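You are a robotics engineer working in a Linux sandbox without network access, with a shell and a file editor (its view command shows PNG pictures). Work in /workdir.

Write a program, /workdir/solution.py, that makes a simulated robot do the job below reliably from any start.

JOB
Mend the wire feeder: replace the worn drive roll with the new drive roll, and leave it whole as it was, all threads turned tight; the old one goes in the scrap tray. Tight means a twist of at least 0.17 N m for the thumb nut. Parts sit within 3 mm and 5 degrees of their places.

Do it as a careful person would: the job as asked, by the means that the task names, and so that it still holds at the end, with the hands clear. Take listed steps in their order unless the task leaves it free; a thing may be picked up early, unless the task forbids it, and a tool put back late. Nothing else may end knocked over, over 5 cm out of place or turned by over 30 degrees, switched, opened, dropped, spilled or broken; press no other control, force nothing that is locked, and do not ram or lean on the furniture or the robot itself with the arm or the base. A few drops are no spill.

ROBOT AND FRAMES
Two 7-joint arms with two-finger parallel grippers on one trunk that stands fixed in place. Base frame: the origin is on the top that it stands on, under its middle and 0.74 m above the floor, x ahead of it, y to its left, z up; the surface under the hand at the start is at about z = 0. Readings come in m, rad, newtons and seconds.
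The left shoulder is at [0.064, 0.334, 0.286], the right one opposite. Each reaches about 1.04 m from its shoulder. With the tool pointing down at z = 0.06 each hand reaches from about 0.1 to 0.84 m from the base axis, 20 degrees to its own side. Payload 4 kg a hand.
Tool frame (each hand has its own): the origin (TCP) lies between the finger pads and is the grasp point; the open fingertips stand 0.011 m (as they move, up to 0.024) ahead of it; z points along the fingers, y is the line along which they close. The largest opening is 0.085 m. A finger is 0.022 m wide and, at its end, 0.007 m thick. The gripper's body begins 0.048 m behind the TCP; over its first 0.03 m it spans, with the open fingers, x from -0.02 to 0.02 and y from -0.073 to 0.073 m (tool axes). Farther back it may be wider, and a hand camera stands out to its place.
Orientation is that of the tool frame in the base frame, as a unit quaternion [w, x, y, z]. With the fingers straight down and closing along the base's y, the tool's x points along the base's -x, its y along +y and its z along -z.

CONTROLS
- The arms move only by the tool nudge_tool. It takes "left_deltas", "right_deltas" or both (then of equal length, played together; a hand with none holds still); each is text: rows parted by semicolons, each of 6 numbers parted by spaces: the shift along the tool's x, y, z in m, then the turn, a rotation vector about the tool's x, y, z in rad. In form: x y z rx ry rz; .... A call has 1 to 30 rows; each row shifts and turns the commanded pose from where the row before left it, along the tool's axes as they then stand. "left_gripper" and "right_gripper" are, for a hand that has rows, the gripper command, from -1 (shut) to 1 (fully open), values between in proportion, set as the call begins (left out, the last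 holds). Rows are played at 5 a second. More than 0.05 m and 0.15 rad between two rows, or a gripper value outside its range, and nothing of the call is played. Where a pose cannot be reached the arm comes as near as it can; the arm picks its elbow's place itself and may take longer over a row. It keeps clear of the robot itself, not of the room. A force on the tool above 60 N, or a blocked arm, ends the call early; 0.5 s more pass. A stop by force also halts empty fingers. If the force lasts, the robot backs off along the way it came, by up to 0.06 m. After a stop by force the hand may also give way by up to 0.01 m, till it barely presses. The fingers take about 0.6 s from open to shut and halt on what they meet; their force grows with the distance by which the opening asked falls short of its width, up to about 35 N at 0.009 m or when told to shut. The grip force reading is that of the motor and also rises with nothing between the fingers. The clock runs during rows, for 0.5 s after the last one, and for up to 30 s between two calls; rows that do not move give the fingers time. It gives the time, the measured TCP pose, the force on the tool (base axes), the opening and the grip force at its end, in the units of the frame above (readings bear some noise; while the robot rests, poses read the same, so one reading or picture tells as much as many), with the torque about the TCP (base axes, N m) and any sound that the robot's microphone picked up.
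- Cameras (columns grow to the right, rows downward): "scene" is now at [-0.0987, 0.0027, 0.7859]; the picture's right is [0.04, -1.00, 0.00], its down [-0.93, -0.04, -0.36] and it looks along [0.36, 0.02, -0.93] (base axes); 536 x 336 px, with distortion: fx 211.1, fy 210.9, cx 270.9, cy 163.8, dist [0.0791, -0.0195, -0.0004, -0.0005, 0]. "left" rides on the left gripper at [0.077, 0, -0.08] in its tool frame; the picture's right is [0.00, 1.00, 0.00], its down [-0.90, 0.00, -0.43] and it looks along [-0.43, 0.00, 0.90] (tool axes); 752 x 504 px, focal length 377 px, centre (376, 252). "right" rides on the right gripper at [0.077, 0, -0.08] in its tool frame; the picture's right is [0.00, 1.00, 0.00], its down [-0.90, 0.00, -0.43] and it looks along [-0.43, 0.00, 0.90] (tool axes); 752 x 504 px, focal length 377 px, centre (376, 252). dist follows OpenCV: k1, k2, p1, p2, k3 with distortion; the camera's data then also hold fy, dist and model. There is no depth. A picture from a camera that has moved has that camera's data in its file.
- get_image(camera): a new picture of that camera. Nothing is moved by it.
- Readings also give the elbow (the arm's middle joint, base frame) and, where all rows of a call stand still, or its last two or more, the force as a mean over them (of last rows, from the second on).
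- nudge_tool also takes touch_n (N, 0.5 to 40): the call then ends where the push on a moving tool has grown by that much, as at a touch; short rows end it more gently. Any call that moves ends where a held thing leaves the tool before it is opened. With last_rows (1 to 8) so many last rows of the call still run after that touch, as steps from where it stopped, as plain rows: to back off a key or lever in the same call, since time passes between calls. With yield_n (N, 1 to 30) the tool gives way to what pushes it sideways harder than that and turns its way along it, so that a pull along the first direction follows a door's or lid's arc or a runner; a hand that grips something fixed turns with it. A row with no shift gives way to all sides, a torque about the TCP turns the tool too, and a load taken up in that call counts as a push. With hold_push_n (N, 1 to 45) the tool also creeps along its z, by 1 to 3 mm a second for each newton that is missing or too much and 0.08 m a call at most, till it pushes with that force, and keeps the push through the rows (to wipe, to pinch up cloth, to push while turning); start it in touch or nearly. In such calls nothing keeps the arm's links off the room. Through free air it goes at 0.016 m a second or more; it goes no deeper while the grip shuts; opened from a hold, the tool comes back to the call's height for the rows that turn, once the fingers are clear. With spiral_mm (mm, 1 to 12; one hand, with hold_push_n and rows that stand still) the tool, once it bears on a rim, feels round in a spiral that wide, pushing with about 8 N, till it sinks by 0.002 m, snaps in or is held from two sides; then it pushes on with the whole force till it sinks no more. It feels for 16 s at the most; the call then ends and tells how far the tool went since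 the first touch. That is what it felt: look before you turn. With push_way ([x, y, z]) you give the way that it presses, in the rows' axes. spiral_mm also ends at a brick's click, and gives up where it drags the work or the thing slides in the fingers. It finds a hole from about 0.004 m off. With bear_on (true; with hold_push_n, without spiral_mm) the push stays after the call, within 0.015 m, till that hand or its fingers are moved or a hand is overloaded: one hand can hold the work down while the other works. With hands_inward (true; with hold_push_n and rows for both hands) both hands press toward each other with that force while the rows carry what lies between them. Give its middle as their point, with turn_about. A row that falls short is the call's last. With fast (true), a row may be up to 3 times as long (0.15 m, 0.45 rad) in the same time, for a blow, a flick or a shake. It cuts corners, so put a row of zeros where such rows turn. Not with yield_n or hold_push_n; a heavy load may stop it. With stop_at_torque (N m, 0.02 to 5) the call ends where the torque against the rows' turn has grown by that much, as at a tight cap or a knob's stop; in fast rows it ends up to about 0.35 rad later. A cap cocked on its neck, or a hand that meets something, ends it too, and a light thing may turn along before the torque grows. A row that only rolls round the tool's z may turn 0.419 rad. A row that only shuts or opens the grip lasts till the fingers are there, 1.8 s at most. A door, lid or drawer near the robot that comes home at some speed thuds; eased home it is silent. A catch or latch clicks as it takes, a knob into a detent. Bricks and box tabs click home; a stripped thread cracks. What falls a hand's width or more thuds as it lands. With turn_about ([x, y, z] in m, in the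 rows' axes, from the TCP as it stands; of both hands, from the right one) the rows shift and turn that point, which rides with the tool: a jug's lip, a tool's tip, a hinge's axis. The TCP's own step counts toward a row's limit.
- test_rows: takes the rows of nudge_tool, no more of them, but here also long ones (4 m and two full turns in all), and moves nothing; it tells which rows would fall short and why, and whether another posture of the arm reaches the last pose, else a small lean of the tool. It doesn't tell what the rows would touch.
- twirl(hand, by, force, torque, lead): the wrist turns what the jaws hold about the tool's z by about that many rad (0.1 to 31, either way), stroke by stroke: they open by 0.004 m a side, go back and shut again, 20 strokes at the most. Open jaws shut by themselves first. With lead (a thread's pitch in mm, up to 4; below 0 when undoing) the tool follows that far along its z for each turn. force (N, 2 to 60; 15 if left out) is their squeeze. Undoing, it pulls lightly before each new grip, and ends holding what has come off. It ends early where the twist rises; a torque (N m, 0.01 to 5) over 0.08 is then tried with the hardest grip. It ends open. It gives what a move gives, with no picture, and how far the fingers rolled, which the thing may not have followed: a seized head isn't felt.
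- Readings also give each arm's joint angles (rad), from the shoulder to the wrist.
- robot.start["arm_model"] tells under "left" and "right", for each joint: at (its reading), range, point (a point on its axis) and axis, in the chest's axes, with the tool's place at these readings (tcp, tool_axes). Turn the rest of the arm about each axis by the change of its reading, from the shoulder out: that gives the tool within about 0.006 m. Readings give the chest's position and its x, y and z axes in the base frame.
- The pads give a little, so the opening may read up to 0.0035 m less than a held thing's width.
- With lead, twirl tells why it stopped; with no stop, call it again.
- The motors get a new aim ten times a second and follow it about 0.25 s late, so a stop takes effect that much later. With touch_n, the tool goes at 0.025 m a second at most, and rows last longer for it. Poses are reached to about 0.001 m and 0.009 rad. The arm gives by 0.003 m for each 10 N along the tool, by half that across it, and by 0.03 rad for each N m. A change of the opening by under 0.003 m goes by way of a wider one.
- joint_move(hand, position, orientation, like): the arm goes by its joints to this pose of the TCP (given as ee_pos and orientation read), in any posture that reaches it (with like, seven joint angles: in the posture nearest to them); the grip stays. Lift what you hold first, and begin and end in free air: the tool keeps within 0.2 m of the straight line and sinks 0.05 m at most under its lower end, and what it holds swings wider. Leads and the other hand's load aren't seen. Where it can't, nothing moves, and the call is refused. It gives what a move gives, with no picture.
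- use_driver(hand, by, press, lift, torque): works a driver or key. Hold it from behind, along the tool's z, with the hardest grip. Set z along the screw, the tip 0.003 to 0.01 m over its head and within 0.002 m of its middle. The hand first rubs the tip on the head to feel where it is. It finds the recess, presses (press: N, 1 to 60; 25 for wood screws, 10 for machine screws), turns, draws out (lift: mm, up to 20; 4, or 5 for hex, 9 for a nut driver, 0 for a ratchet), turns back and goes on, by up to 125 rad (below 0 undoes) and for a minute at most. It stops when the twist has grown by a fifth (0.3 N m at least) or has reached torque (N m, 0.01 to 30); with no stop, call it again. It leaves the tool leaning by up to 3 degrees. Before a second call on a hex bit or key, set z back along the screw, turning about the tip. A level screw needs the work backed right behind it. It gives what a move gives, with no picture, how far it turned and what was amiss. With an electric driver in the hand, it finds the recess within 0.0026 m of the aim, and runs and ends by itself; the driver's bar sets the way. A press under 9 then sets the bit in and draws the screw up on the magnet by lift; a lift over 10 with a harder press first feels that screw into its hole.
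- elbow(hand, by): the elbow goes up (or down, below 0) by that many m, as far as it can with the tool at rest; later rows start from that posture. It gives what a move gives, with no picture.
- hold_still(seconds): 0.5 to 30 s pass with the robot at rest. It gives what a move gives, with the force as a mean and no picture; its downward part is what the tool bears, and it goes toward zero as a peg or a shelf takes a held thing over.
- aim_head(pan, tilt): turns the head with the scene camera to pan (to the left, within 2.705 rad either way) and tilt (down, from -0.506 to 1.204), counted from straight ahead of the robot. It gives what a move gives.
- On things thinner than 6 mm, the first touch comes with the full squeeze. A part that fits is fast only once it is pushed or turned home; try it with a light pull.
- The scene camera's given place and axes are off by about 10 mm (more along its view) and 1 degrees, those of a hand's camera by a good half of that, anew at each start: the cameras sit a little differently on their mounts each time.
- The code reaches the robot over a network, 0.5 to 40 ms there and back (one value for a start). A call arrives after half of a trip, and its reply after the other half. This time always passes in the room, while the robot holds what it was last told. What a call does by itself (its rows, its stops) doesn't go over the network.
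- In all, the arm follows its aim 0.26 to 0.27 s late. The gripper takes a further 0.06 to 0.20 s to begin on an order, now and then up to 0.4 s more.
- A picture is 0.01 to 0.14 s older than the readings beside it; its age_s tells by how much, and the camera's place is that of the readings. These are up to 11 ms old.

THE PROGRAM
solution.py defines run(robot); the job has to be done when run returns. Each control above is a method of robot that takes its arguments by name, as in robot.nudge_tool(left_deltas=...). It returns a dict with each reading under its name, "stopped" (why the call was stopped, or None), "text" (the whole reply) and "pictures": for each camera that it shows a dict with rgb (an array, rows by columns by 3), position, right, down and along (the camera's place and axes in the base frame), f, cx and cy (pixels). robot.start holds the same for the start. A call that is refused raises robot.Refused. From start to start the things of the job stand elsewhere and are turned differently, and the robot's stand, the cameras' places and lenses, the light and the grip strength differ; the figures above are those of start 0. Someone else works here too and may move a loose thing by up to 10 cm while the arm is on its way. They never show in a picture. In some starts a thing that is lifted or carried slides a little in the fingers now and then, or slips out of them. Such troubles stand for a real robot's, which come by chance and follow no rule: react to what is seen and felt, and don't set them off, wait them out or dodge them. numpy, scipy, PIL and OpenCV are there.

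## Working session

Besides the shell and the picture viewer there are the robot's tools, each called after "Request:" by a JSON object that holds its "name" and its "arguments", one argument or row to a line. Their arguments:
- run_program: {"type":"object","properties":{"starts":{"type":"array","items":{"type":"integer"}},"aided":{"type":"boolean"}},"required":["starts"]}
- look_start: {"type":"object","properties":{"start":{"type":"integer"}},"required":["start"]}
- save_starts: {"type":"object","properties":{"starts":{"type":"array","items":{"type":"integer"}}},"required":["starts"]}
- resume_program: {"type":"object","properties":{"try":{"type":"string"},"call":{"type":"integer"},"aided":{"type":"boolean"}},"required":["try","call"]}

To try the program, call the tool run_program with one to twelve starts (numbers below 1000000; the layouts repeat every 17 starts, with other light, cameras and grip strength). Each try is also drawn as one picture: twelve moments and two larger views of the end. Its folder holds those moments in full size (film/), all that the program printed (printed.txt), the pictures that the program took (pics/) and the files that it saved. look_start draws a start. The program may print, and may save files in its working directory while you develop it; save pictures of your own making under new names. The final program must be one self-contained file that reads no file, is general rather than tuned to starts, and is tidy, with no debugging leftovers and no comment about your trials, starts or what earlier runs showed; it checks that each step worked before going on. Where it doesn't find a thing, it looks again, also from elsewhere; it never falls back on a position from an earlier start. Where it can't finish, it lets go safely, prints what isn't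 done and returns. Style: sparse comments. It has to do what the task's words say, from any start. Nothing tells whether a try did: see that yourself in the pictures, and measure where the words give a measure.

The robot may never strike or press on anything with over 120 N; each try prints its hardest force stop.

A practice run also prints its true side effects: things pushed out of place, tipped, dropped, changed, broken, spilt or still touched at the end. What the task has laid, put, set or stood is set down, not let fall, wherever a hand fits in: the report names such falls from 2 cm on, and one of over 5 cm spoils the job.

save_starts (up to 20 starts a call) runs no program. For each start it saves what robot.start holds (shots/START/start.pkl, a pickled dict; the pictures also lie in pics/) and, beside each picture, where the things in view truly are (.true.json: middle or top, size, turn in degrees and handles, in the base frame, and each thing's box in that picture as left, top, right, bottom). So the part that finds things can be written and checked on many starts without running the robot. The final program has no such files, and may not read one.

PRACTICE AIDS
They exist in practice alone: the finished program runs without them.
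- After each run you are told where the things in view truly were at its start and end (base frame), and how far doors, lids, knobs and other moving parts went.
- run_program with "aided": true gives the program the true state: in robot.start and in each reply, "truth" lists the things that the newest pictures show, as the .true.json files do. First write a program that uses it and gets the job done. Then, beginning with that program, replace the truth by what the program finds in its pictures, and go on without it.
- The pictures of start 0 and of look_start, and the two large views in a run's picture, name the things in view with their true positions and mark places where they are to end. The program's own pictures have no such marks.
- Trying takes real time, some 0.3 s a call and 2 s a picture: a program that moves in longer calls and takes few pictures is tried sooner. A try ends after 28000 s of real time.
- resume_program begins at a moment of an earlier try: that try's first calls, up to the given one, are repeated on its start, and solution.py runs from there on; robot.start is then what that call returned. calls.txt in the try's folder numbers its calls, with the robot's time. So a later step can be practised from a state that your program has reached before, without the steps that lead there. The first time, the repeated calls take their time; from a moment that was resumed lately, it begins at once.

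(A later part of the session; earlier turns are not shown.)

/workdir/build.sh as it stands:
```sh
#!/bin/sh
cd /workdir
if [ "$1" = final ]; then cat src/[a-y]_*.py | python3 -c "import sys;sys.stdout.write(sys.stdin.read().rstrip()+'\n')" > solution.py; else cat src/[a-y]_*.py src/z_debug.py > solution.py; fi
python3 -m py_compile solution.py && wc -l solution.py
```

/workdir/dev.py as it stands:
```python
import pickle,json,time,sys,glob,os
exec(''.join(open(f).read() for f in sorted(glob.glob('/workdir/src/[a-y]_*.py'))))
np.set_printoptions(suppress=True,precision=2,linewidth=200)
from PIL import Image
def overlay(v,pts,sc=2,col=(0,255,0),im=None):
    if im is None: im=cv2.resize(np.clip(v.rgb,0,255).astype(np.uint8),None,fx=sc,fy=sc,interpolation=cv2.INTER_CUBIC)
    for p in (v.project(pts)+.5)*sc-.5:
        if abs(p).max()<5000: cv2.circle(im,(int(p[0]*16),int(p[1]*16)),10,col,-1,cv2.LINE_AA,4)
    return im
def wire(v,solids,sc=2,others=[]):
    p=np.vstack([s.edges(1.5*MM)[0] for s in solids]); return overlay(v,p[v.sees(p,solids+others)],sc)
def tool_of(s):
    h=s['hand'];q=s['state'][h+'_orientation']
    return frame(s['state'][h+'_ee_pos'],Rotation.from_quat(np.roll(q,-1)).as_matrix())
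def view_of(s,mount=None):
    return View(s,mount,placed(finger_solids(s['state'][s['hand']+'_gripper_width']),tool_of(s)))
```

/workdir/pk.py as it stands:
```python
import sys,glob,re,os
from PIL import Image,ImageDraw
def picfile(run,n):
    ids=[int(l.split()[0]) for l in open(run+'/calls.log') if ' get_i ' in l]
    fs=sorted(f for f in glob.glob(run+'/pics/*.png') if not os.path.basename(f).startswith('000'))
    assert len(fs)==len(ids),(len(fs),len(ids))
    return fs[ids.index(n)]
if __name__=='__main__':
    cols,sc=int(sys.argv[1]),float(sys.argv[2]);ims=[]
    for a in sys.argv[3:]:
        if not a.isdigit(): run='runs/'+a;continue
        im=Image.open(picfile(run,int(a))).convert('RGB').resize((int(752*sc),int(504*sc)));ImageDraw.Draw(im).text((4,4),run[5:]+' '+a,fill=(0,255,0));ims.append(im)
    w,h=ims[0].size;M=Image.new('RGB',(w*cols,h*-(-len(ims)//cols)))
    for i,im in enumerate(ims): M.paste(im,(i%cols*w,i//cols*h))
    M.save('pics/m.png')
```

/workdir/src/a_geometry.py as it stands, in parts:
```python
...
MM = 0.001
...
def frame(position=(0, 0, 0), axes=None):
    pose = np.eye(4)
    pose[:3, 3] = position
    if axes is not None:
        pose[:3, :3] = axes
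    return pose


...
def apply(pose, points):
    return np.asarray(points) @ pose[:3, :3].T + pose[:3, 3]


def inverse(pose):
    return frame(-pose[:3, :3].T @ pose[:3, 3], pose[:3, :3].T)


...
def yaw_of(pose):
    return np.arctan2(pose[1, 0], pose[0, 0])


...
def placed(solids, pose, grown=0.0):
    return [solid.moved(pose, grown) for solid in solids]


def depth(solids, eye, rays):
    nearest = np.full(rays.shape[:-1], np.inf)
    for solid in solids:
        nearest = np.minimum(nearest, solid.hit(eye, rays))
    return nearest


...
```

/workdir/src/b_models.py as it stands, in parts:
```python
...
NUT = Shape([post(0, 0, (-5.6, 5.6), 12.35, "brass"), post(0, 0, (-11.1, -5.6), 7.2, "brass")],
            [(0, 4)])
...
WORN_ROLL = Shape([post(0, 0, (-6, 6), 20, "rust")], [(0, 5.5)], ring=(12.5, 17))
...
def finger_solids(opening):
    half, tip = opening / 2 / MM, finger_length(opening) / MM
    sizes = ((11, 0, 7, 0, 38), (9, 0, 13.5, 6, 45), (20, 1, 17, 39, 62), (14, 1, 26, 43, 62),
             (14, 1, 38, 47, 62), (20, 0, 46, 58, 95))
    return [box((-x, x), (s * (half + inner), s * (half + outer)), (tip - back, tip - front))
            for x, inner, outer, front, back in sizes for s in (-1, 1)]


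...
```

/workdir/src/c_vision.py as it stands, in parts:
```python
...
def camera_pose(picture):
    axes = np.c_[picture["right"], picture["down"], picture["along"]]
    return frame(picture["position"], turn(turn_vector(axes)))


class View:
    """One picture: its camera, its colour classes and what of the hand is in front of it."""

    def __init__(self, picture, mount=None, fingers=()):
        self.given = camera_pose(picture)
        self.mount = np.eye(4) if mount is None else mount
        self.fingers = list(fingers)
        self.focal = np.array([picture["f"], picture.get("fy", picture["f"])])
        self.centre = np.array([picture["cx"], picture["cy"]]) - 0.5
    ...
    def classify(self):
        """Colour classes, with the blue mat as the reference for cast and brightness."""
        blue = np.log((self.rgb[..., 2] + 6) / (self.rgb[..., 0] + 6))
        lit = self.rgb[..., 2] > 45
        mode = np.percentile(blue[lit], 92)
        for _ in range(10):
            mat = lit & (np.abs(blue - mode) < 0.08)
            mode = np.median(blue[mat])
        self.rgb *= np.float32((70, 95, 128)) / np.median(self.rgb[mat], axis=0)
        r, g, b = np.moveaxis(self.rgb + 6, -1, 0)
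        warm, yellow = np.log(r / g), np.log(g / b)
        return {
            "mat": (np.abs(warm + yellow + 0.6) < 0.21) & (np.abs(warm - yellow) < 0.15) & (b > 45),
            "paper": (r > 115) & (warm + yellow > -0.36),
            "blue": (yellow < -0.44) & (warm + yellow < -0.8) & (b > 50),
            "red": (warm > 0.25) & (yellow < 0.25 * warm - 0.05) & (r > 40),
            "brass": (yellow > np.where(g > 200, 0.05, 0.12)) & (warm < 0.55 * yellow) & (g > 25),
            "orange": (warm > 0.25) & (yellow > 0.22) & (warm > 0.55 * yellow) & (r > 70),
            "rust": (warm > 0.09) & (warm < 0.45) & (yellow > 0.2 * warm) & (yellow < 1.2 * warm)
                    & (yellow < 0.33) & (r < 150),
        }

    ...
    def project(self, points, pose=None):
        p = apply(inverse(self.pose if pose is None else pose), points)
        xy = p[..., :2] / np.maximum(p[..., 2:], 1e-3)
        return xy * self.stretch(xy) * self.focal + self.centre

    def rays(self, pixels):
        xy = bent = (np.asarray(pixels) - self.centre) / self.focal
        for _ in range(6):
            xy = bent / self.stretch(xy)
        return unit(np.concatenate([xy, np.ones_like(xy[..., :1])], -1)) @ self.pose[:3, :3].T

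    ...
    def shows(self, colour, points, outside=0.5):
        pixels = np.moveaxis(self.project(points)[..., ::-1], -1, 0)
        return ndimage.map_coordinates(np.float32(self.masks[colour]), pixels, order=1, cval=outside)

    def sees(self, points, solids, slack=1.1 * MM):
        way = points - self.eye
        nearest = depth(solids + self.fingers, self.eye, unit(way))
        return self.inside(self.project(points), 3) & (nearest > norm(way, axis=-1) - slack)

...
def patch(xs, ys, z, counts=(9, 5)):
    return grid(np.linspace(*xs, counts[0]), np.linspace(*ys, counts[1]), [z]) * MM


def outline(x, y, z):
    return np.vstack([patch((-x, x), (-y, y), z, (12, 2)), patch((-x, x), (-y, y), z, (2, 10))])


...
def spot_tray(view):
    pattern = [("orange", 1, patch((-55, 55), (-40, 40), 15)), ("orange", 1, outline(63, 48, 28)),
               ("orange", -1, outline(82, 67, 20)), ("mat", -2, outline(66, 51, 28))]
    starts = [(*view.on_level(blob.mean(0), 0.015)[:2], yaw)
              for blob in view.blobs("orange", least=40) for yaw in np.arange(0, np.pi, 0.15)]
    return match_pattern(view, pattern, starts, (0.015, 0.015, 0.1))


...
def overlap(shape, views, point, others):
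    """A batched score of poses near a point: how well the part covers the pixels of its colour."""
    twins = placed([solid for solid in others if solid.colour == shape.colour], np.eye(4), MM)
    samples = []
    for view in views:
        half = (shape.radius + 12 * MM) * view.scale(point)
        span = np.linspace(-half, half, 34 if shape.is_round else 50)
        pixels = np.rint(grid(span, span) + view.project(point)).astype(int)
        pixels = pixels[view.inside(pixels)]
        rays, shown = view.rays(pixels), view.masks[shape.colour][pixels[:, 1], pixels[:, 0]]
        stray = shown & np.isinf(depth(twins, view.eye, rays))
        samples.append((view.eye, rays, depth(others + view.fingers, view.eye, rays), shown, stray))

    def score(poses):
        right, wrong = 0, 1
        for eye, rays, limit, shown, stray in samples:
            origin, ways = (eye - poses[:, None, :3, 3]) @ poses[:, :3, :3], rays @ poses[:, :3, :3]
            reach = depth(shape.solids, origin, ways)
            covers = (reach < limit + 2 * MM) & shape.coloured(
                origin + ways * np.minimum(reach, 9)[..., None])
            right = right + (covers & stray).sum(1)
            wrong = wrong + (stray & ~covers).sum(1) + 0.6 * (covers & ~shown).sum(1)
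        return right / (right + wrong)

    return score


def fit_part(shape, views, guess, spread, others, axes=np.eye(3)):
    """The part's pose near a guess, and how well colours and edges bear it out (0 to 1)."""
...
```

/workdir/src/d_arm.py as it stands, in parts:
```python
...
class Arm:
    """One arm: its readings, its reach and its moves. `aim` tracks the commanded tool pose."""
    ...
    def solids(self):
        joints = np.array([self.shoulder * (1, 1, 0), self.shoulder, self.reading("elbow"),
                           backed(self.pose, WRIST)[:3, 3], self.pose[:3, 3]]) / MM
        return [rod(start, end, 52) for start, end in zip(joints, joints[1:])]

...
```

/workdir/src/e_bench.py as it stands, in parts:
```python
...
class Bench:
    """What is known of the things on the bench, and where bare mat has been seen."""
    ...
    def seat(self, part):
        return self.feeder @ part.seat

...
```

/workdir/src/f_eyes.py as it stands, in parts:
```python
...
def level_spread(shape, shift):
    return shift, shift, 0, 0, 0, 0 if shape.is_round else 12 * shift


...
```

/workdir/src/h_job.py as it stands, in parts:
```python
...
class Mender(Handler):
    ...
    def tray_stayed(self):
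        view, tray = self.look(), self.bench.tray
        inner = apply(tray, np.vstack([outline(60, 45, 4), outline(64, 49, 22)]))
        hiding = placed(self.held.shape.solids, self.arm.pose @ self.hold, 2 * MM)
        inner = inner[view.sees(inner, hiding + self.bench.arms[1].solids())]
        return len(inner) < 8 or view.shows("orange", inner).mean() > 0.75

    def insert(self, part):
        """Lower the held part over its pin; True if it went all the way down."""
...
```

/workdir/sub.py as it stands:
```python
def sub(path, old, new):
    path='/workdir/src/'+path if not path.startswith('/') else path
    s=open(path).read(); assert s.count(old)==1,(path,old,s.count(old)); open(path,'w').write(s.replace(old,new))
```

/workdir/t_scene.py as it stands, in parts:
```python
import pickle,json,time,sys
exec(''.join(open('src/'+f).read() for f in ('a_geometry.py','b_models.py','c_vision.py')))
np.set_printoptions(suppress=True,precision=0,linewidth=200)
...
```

View /workdir/pics/m.png

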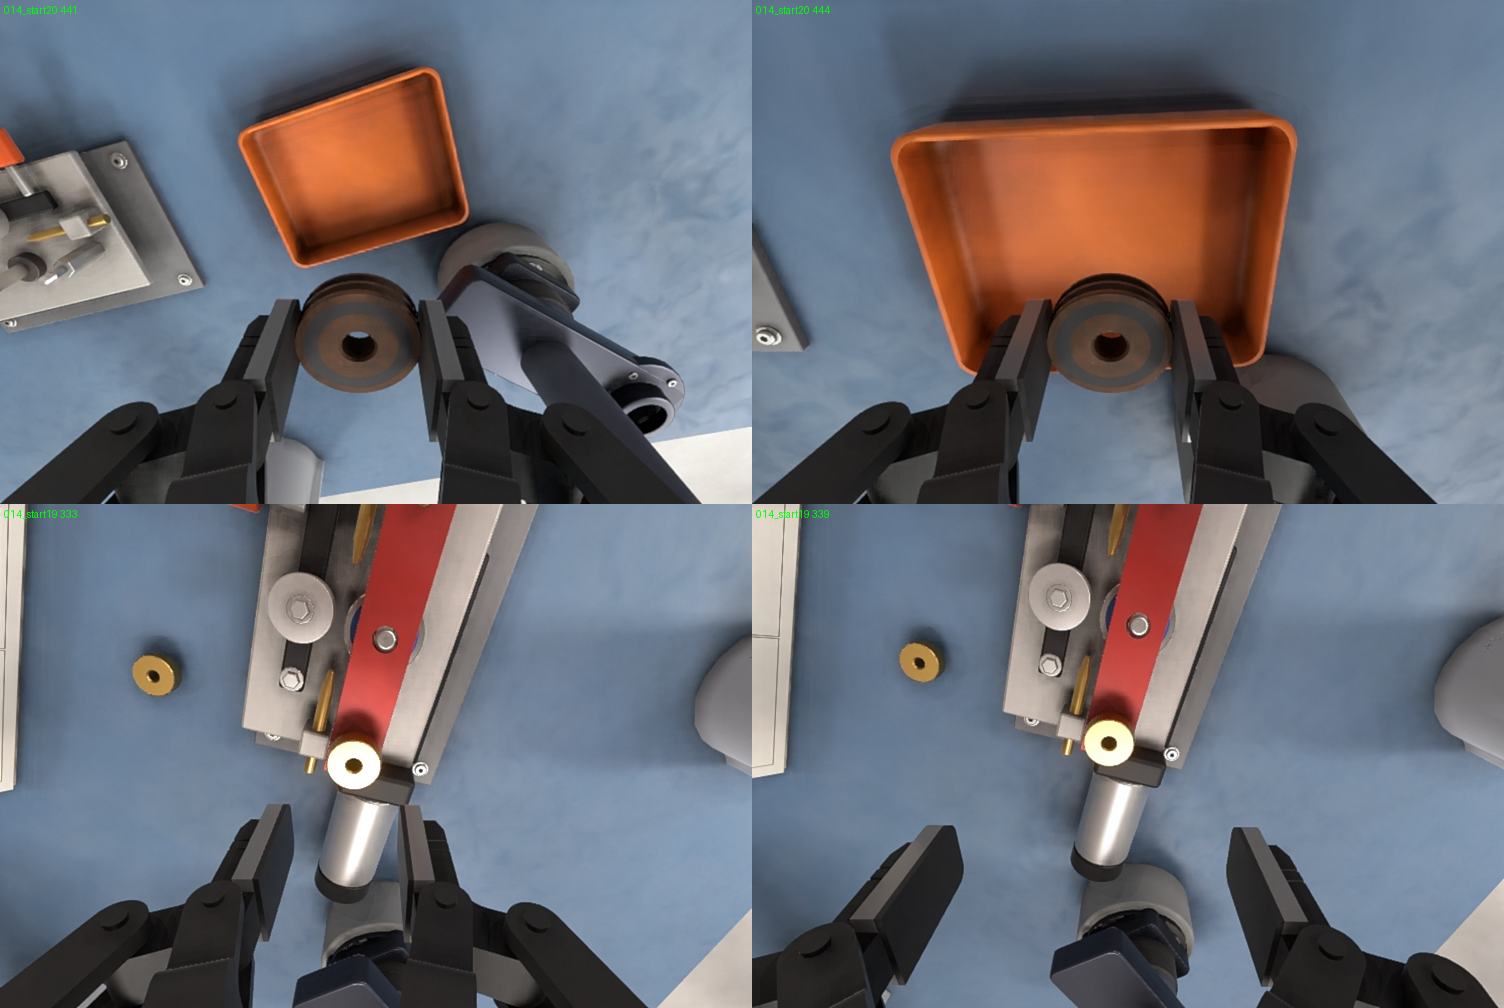

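```bash
cd /workdir && python3 - <<'EOF'
from sub import sub
sub('c_vision.py','''        self.rgb *= np.float32((70, 95, 128)) / np.median(self.rgb[mat], axis=0)
        r, g, b = np.moveaxis(self.rgb + 6, -1, 0)
        warm, yellow = np.log(r / g), np.log(g / b)
        return {
''','''        glare = self.rgb[..., :2].min(-1) > 243
        self.rgb *= np.float32((70, 95, 128)) / np.median(self.rgb[mat], axis=0)
        r, g, b = np.moveaxis(self.rgb + 6, -1, 0)
        warm, yellow = np.log(r / g), np.log(g / b)
        glare |= np.minimum(r, g) > 210
        brass = (yellow > np.where(g > 200, 0.05, 0.12)) & (warm < 0.55 * yellow) & (g > 25)
        return {
            "glare": glare,
''')
sub('c_vision.py','''            "brass": (yellow > np.where(g > 200, 0.05, 0.12)) & (warm < 0.55 * yellow) & (g > 25),
            "orange": (warm > 0.25) & (yellow > 0.22) & (warm > 0.55 * yellow) & (r > 70),''','''            "brass": brass | fringed(glare & ~brass, brass),
            "orange": (warm > 0.25) & (yellow > 0.22) & (warm > 0.55 * yellow) & (r > 50),''')
sub('c_vision.py','''class View:''','''def fringed(patches, fringe):
    """Those of the patches that have much of the fringe mask round them."""
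    labels, count = ndimage.label(patches)
    rims = ndimage.grey_dilation(labels, 3) * ~patches
    shares = np.bincount(rims[fringe], minlength=count + 1) / (np.bincount(rims.ravel(), minlength=count + 1) + 1)
    return patches & (shares > 0.35)[labels]


class View:''')
sub('c_vision.py','''    pattern = [("orange", 1, patch((-55, 55), (-40, 40), 15)), ("orange", 1, outline(63, 48, 28)),
               ("orange", -1, outline(82, 67, 20)), ("mat", -2, outline(66, 51, 28))]''','''    pattern = [("orange", 1, patch((-45, 45), (-30, 30), 15)), ("orange", 1, outline(67, 52, 29)),
               ("orange", -1, outline(75, 60, 29)), ("mat", -2, outline(66, 51, 28))]''')
sub('c_vision.py','''        rays, shown = view.rays(pixels), view.masks[shape.colour][pixels[:, 1], pixels[:, 0]]
        stray = shown & np.isinf(depth(twins, view.eye, rays))
        samples.append((view.eye, rays, depth(others + view.fingers, view.eye, rays), shown, stray))
''','''        rays = view.rays(pixels)
        shown, glare = (view.masks[name][pixels[:, 1], pixels[:, 0]] for name in (shape.colour, "glare"))
        stray = shown & np.isinf(depth(twins, view.eye, rays))
        samples.append((view.eye, rays, depth(others + view.fingers, view.eye, rays), shown | glare, stray))
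''')
sub('h_job.py','''        inner = apply(tray, np.vstack([outline(60, 45, 4), outline(64, 49, 22)]))''','''        inner = apply(tray, patch((-62, 62), (-47, 47), 28, (12, 10)))''')
sub('h_job.py','''view.shows("orange", inner).mean() > 0.75''','''(view.shows("mat", inner).mean() < 0.08
                                  and view.shows("orange", inner).mean() > 0.5)''')
EOF
cat >> dev.py <<'EOF'
from pk import picfile
def run_state(run,n):
    f=[f for f in sorted(glob.glob(f'runs/{run}/state_*.pkl')) if int(f[-8:-4])<=n] or sorted(glob.glob(f'runs/{run}/state_*.pkl'))[:1]
    return pickle.load(open(f[-1],'rb'))
def run_view(run,n):
    import re
    st=run_state(run,n);a=st['arms'][0];f=picfile('runs/'+run,n);d=json.load(open(f[:-4]+'.json'));d['rgb']=np.array(Image.open(f).convert('RGB'))
    w=[float(m.group(1)) for l in open(f'runs/{run}/calls.log') if int(l.split()[0])<n for m in [re.search(r' w(-?[\d.]+) ',l)] if m][-1]/1e3
    tool=camera_pose(d)@inverse(a['camera']);v=View(d,a['mount'],placed(finger_solids(w),tool));v.tool=tool;return v
def run_bench(run,n):
    st=run_state(run,n);arms=[]
    for d in st['arms']:
        a=Arm.__new__(Arm);vars(a).update(d);arms.append(a)
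    b=Bench(arms);b.feeder,b.tray,b.leaflet,b.wall,b.bare=(st[k] for k in('feeder','tray','leaflet','wall','bare'))
    for p,(pose,lost) in zip(b.parts,st['parts']): p.pose,p.lost=pose,lost
    return b
def masks_im(v):
    im=np.clip(v.rgb*.5,0,255).astype(np.uint8)
    for k,c in dict(glare=(255,255,255),rust=(120,60,160),orange=(255,128,0),brass=(255,255,0),red=(255,0,0),blue=(0,80,255)).items(): im[v.masks[k]]=c
    return im
EOF
cat > t1.py <<'EOF'
from dev import *
for n in (435,441,447,456,471):
    t=time.time();v=run_view('014_start20',n);t=time.time()-t;p,m=spot_tray(v);print(n,p[:3,3]*1e3,np.degrees(yaw_of(p)),m,t)
v1=run_view('014_start20',444);inner=apply(p,patch((-62, 62), (-47, 47), 28, (12, 10)));inner=inner[v1.sees(inner,placed(WORN_ROLL.solids,v1.tool@frame(Z*.018),.002))];print(len(inner),v1.shows('mat',inner).mean(),v1.shows('orange',inner).mean())
v=run_view('014_start19',333);b=run_bench('014_start19',333);p=b.nuts[1]
print(fit_part(NUT,[v],b.seat(p),(0.2 * MM, 0.2 * MM, 3 * MM, 0, 0, 0),b.solids(p)))
Image.fromarray(np.hstack([masks_im(v1),masks_im(v)])).save('pics/m.png')
EOF
python3 t1.py; cat > rep.py <<'EOF'
import sys,re,glob
for R in sorted(sum((glob.glob('runs/'+a+'*') for a in sys.argv[1:]),[])):
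    L=open(R+'/printed.txt').read().splitlines();C=open(R+'/calls.log').read().splitlines();o=[]
    inex=0
    for l in L:
        t=' '.join(l.split())
        if ' examine ' in l: inex=not('->' in l or '!!' in l)
        if l.startswith('=='): o.append('\n  ['+' '.join(t.split()[1:4])+']')
        elif 'calibrate' in l: o.append('cal'+t[t.index('->')+2:])
        elif re.search(r'!!|Stopped|mended|Error|could not|^real',l): o.append(t+';')
        elif re.search(r' find \w',l) or ' park' in l and '[' in o[-1] and 'fit' in o[-1]: o.append(t.split()[0]+' '+t.split()[2]+';')
        elif '-> False' in l: o.append(t.split()[0]+' '+t.split()[2]+' F'+t[t.index('-> False')+8:]+';')
        elif 'fit_part' in l and not inex and float(t.split()[-1][:-1])<.72: o.append('%s %s=%s'%(t.split()[0],t.split()[3],t.split()[-1][:-1]))
        elif 'hover_over' in l and 't180' not in l: o.append(t.split()[0]+' hold'+t[t.index('->')+2:])
        elif ' tighten ' in l:
            n=int(t.split()[0]);m=[]
            while 'deltas=1 p' in C[n-1]: m.insert(0,re.search(r' M(\S+)',C[n-1]).group(1));n-=1
            o.append('M '+' '.join(m))
    s=' '.join(o);s=re.sub(r'\n  \[[^]]*\] (?=\n)','',s)
    print(R[5:],s[:2500])
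    for l in C:
        if 'spiral' in l or '|' in l or ('stopped' in l and not re.search('changed by as|torque grew|left the tool',l)): print('    ',re.sub(r' q\[.*e\[[^]]*\]','',l)[:220])
    print('    refused tests',sum('test_' in l and len(l)>40 for l in C),'elbows',sum('elbow' in l for l in C))
EOF
python3 rep.py 014_start18 014_start19
```

```text
435 [147.11 -21.63   0.  ] 48.131552386003634 0.97387093 0.1437053680419922
441 [146.95 -21.39   0.  ] 47.906128369028686 0.98052204 0.10870599746704102
447 [149.07 -21.1    0.  ] 48.467958809047055 0.980282 0.10323762893676758
456 [150.41 -24.63   0.  ] 49.088070430406596 0.9742653 0.10282754898071289
471 [146.78 -21.62   0.  ] 47.77974541253227 0.9812706 0.10464620590209961
81 0.0 0.9670252
(array([[ 0.71,  0.71,  0.  ,  0.19],
       [-0.71,  0.71,  0.  , -0.09],
       [ 0.  ,  0.  ,  1.  ,  0.09],
       [ 0.  ,  0.  ,  0.  ,  1.  ]]), np.float64(0.5663868234513738))
014_start18 cal [<-3.2 -2.5 -8.3 y0.2 t0.5> <261.4 -90.8 0.0 y-44.9 t0.0> 0.785] 24 find; 
  [170 scrap worn] 184 tray_stayed F; 190 tray_stayed F; 196 tray_stayed F; 
  [223 fit new] 225 hold [<5.0 0.0 21.0 y-62.4 t155.0> 0.04 0.054] 231 blue40=0.635 231 blue40=0.647 231 check_hold F <3.8 -0.2 21.9 y-62.4 t154.9>; 231 take F; 
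  [285 fit second] M 0.16 0.24 0.32 
  [346 fit first] M 0.15 0.25 0.34 The feeder is mended.; real 935 cpu 50 sim 865;
    refused tests 0 elbows 2
014_start19 cal [<9.7 1.3 -5.2 y-0.6 t0.4> <225.6 -126.6 0.0 y-44.9 t0.0> 0.805] 20 find; 
  [27 set_aside first] 88 brass25=0.551 88 find; 
  [94 set_aside second] 97 brass25=0.419 97 find; 160 brass25=0.536 160 find; 163 examine F; 
  [237 fit collar] 253 brass22=0.712 
  [269 fit second] M 0.19 0.29 0.21 0.15 0.09 0.27 0.38 333 brass25=0.392 333 find; 
  [342 fit first] M 0.16 0.26 0.3 0.43 The feeder is mended.; real 908 cpu 61 sim 853;
    refused tests 0 elbows 6
```

View /workdir/pics/m.png

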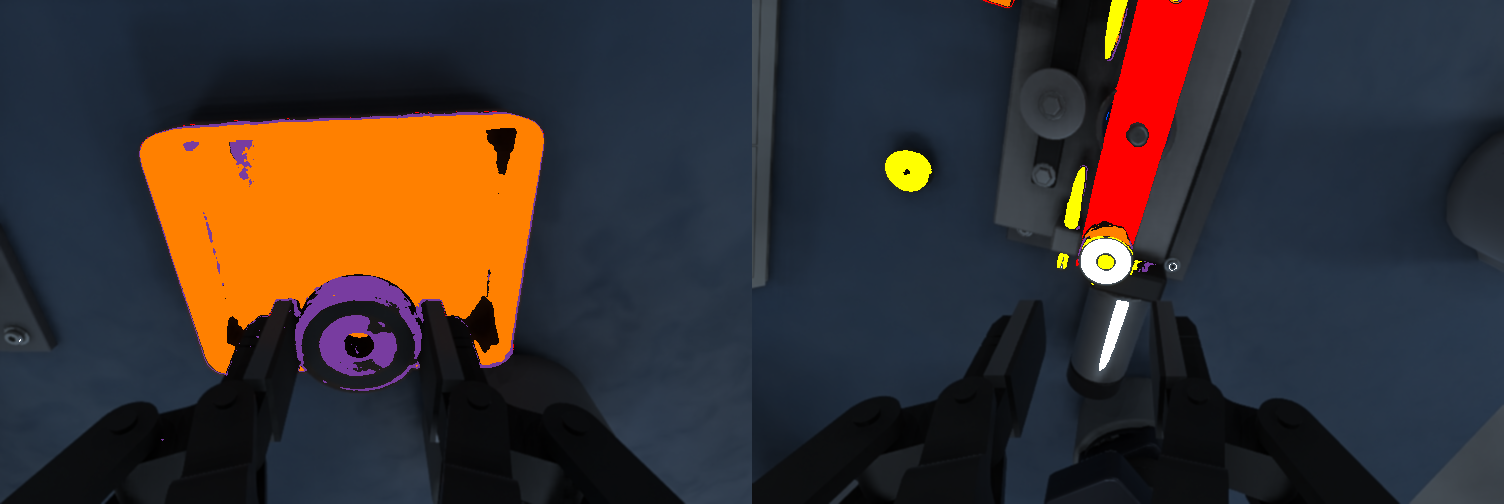

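```bash
cd /workdir && python3 - <<'EOF'
from sub import sub
sub('c_vision.py','grey_dilation(labels, 3)','grey_dilation(labels, 7)')
sub('c_vision.py','(shares > 0.35)','(shares > 0.12)')
EOF
cat > t1.py <<'EOF'
from dev import *
ims=[]
for n,k,pose in ((333,1,None),(97,1,None),(88,0,1),(160,1,1)):
    v=run_view('014_start19',n);b=run_bench('014_start19',n if pose is None else 200);p=b.nuts[k]
    g=b.seat(p) if pose is None else p.pose
    r=fit_part(NUT,[v],g,level_spread(NUT,.004),b.solids(p));print(n,r[0][:3,3]*1e3,r[1])
    x,y=v.project(g[:3,3]).astype(int)
    ims.append(np.vstack([cv2.resize(i[y-50:y+50,x-50:x+50],None,fx=3,fy=3,interpolation=0) for i in (np.clip(v.rgb,0,255).astype(np.uint8),masks_im(v))]))
Image.fromarray(np.hstack(ims)).save('pics/m.png')
EOF
python3 t1.py
```

```text
333 [186.69 -87.71  87.6 ] 0.8510503479665568
97 [186.59 -87.71  87.6 ] 0.8866545951578049
88 [269.21  10.25  11.1 ] 0.9259638941509556
160 [  58.14 -148.83   11.1 ] 0.9361537073780344
```

View /workdir/pics/m.png

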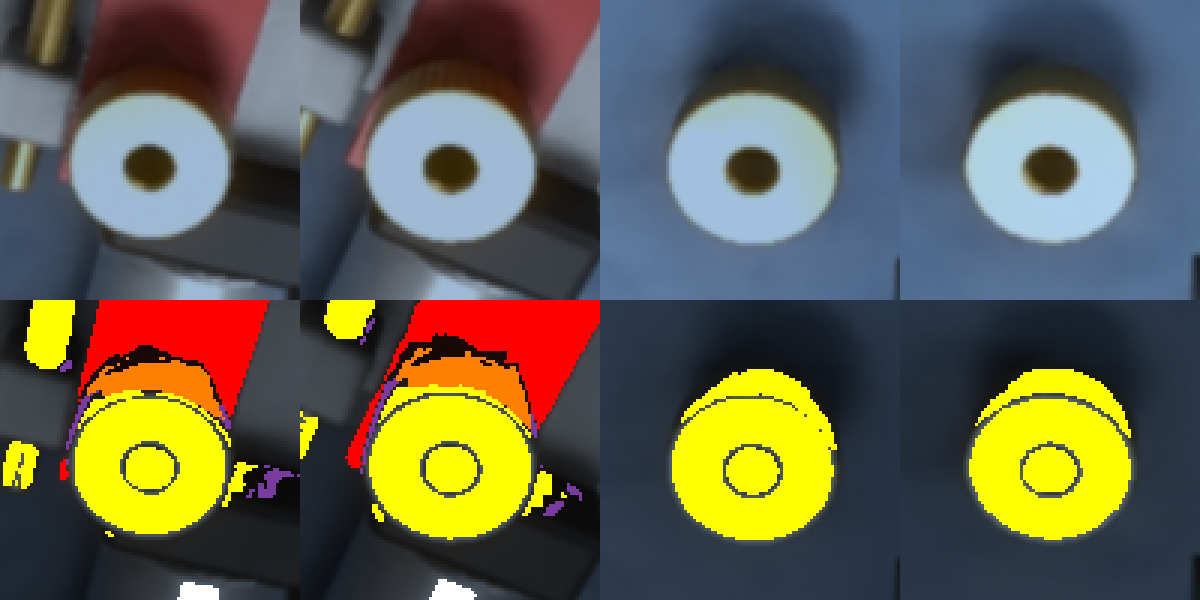

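```bash
cd /workdir && ./build.sh; df -h /workdir | tail -1; du -sh runs
```

```text
1743 solution.py
/dev/vda        252G  2.0G   80G   3% /
425M	runs
```

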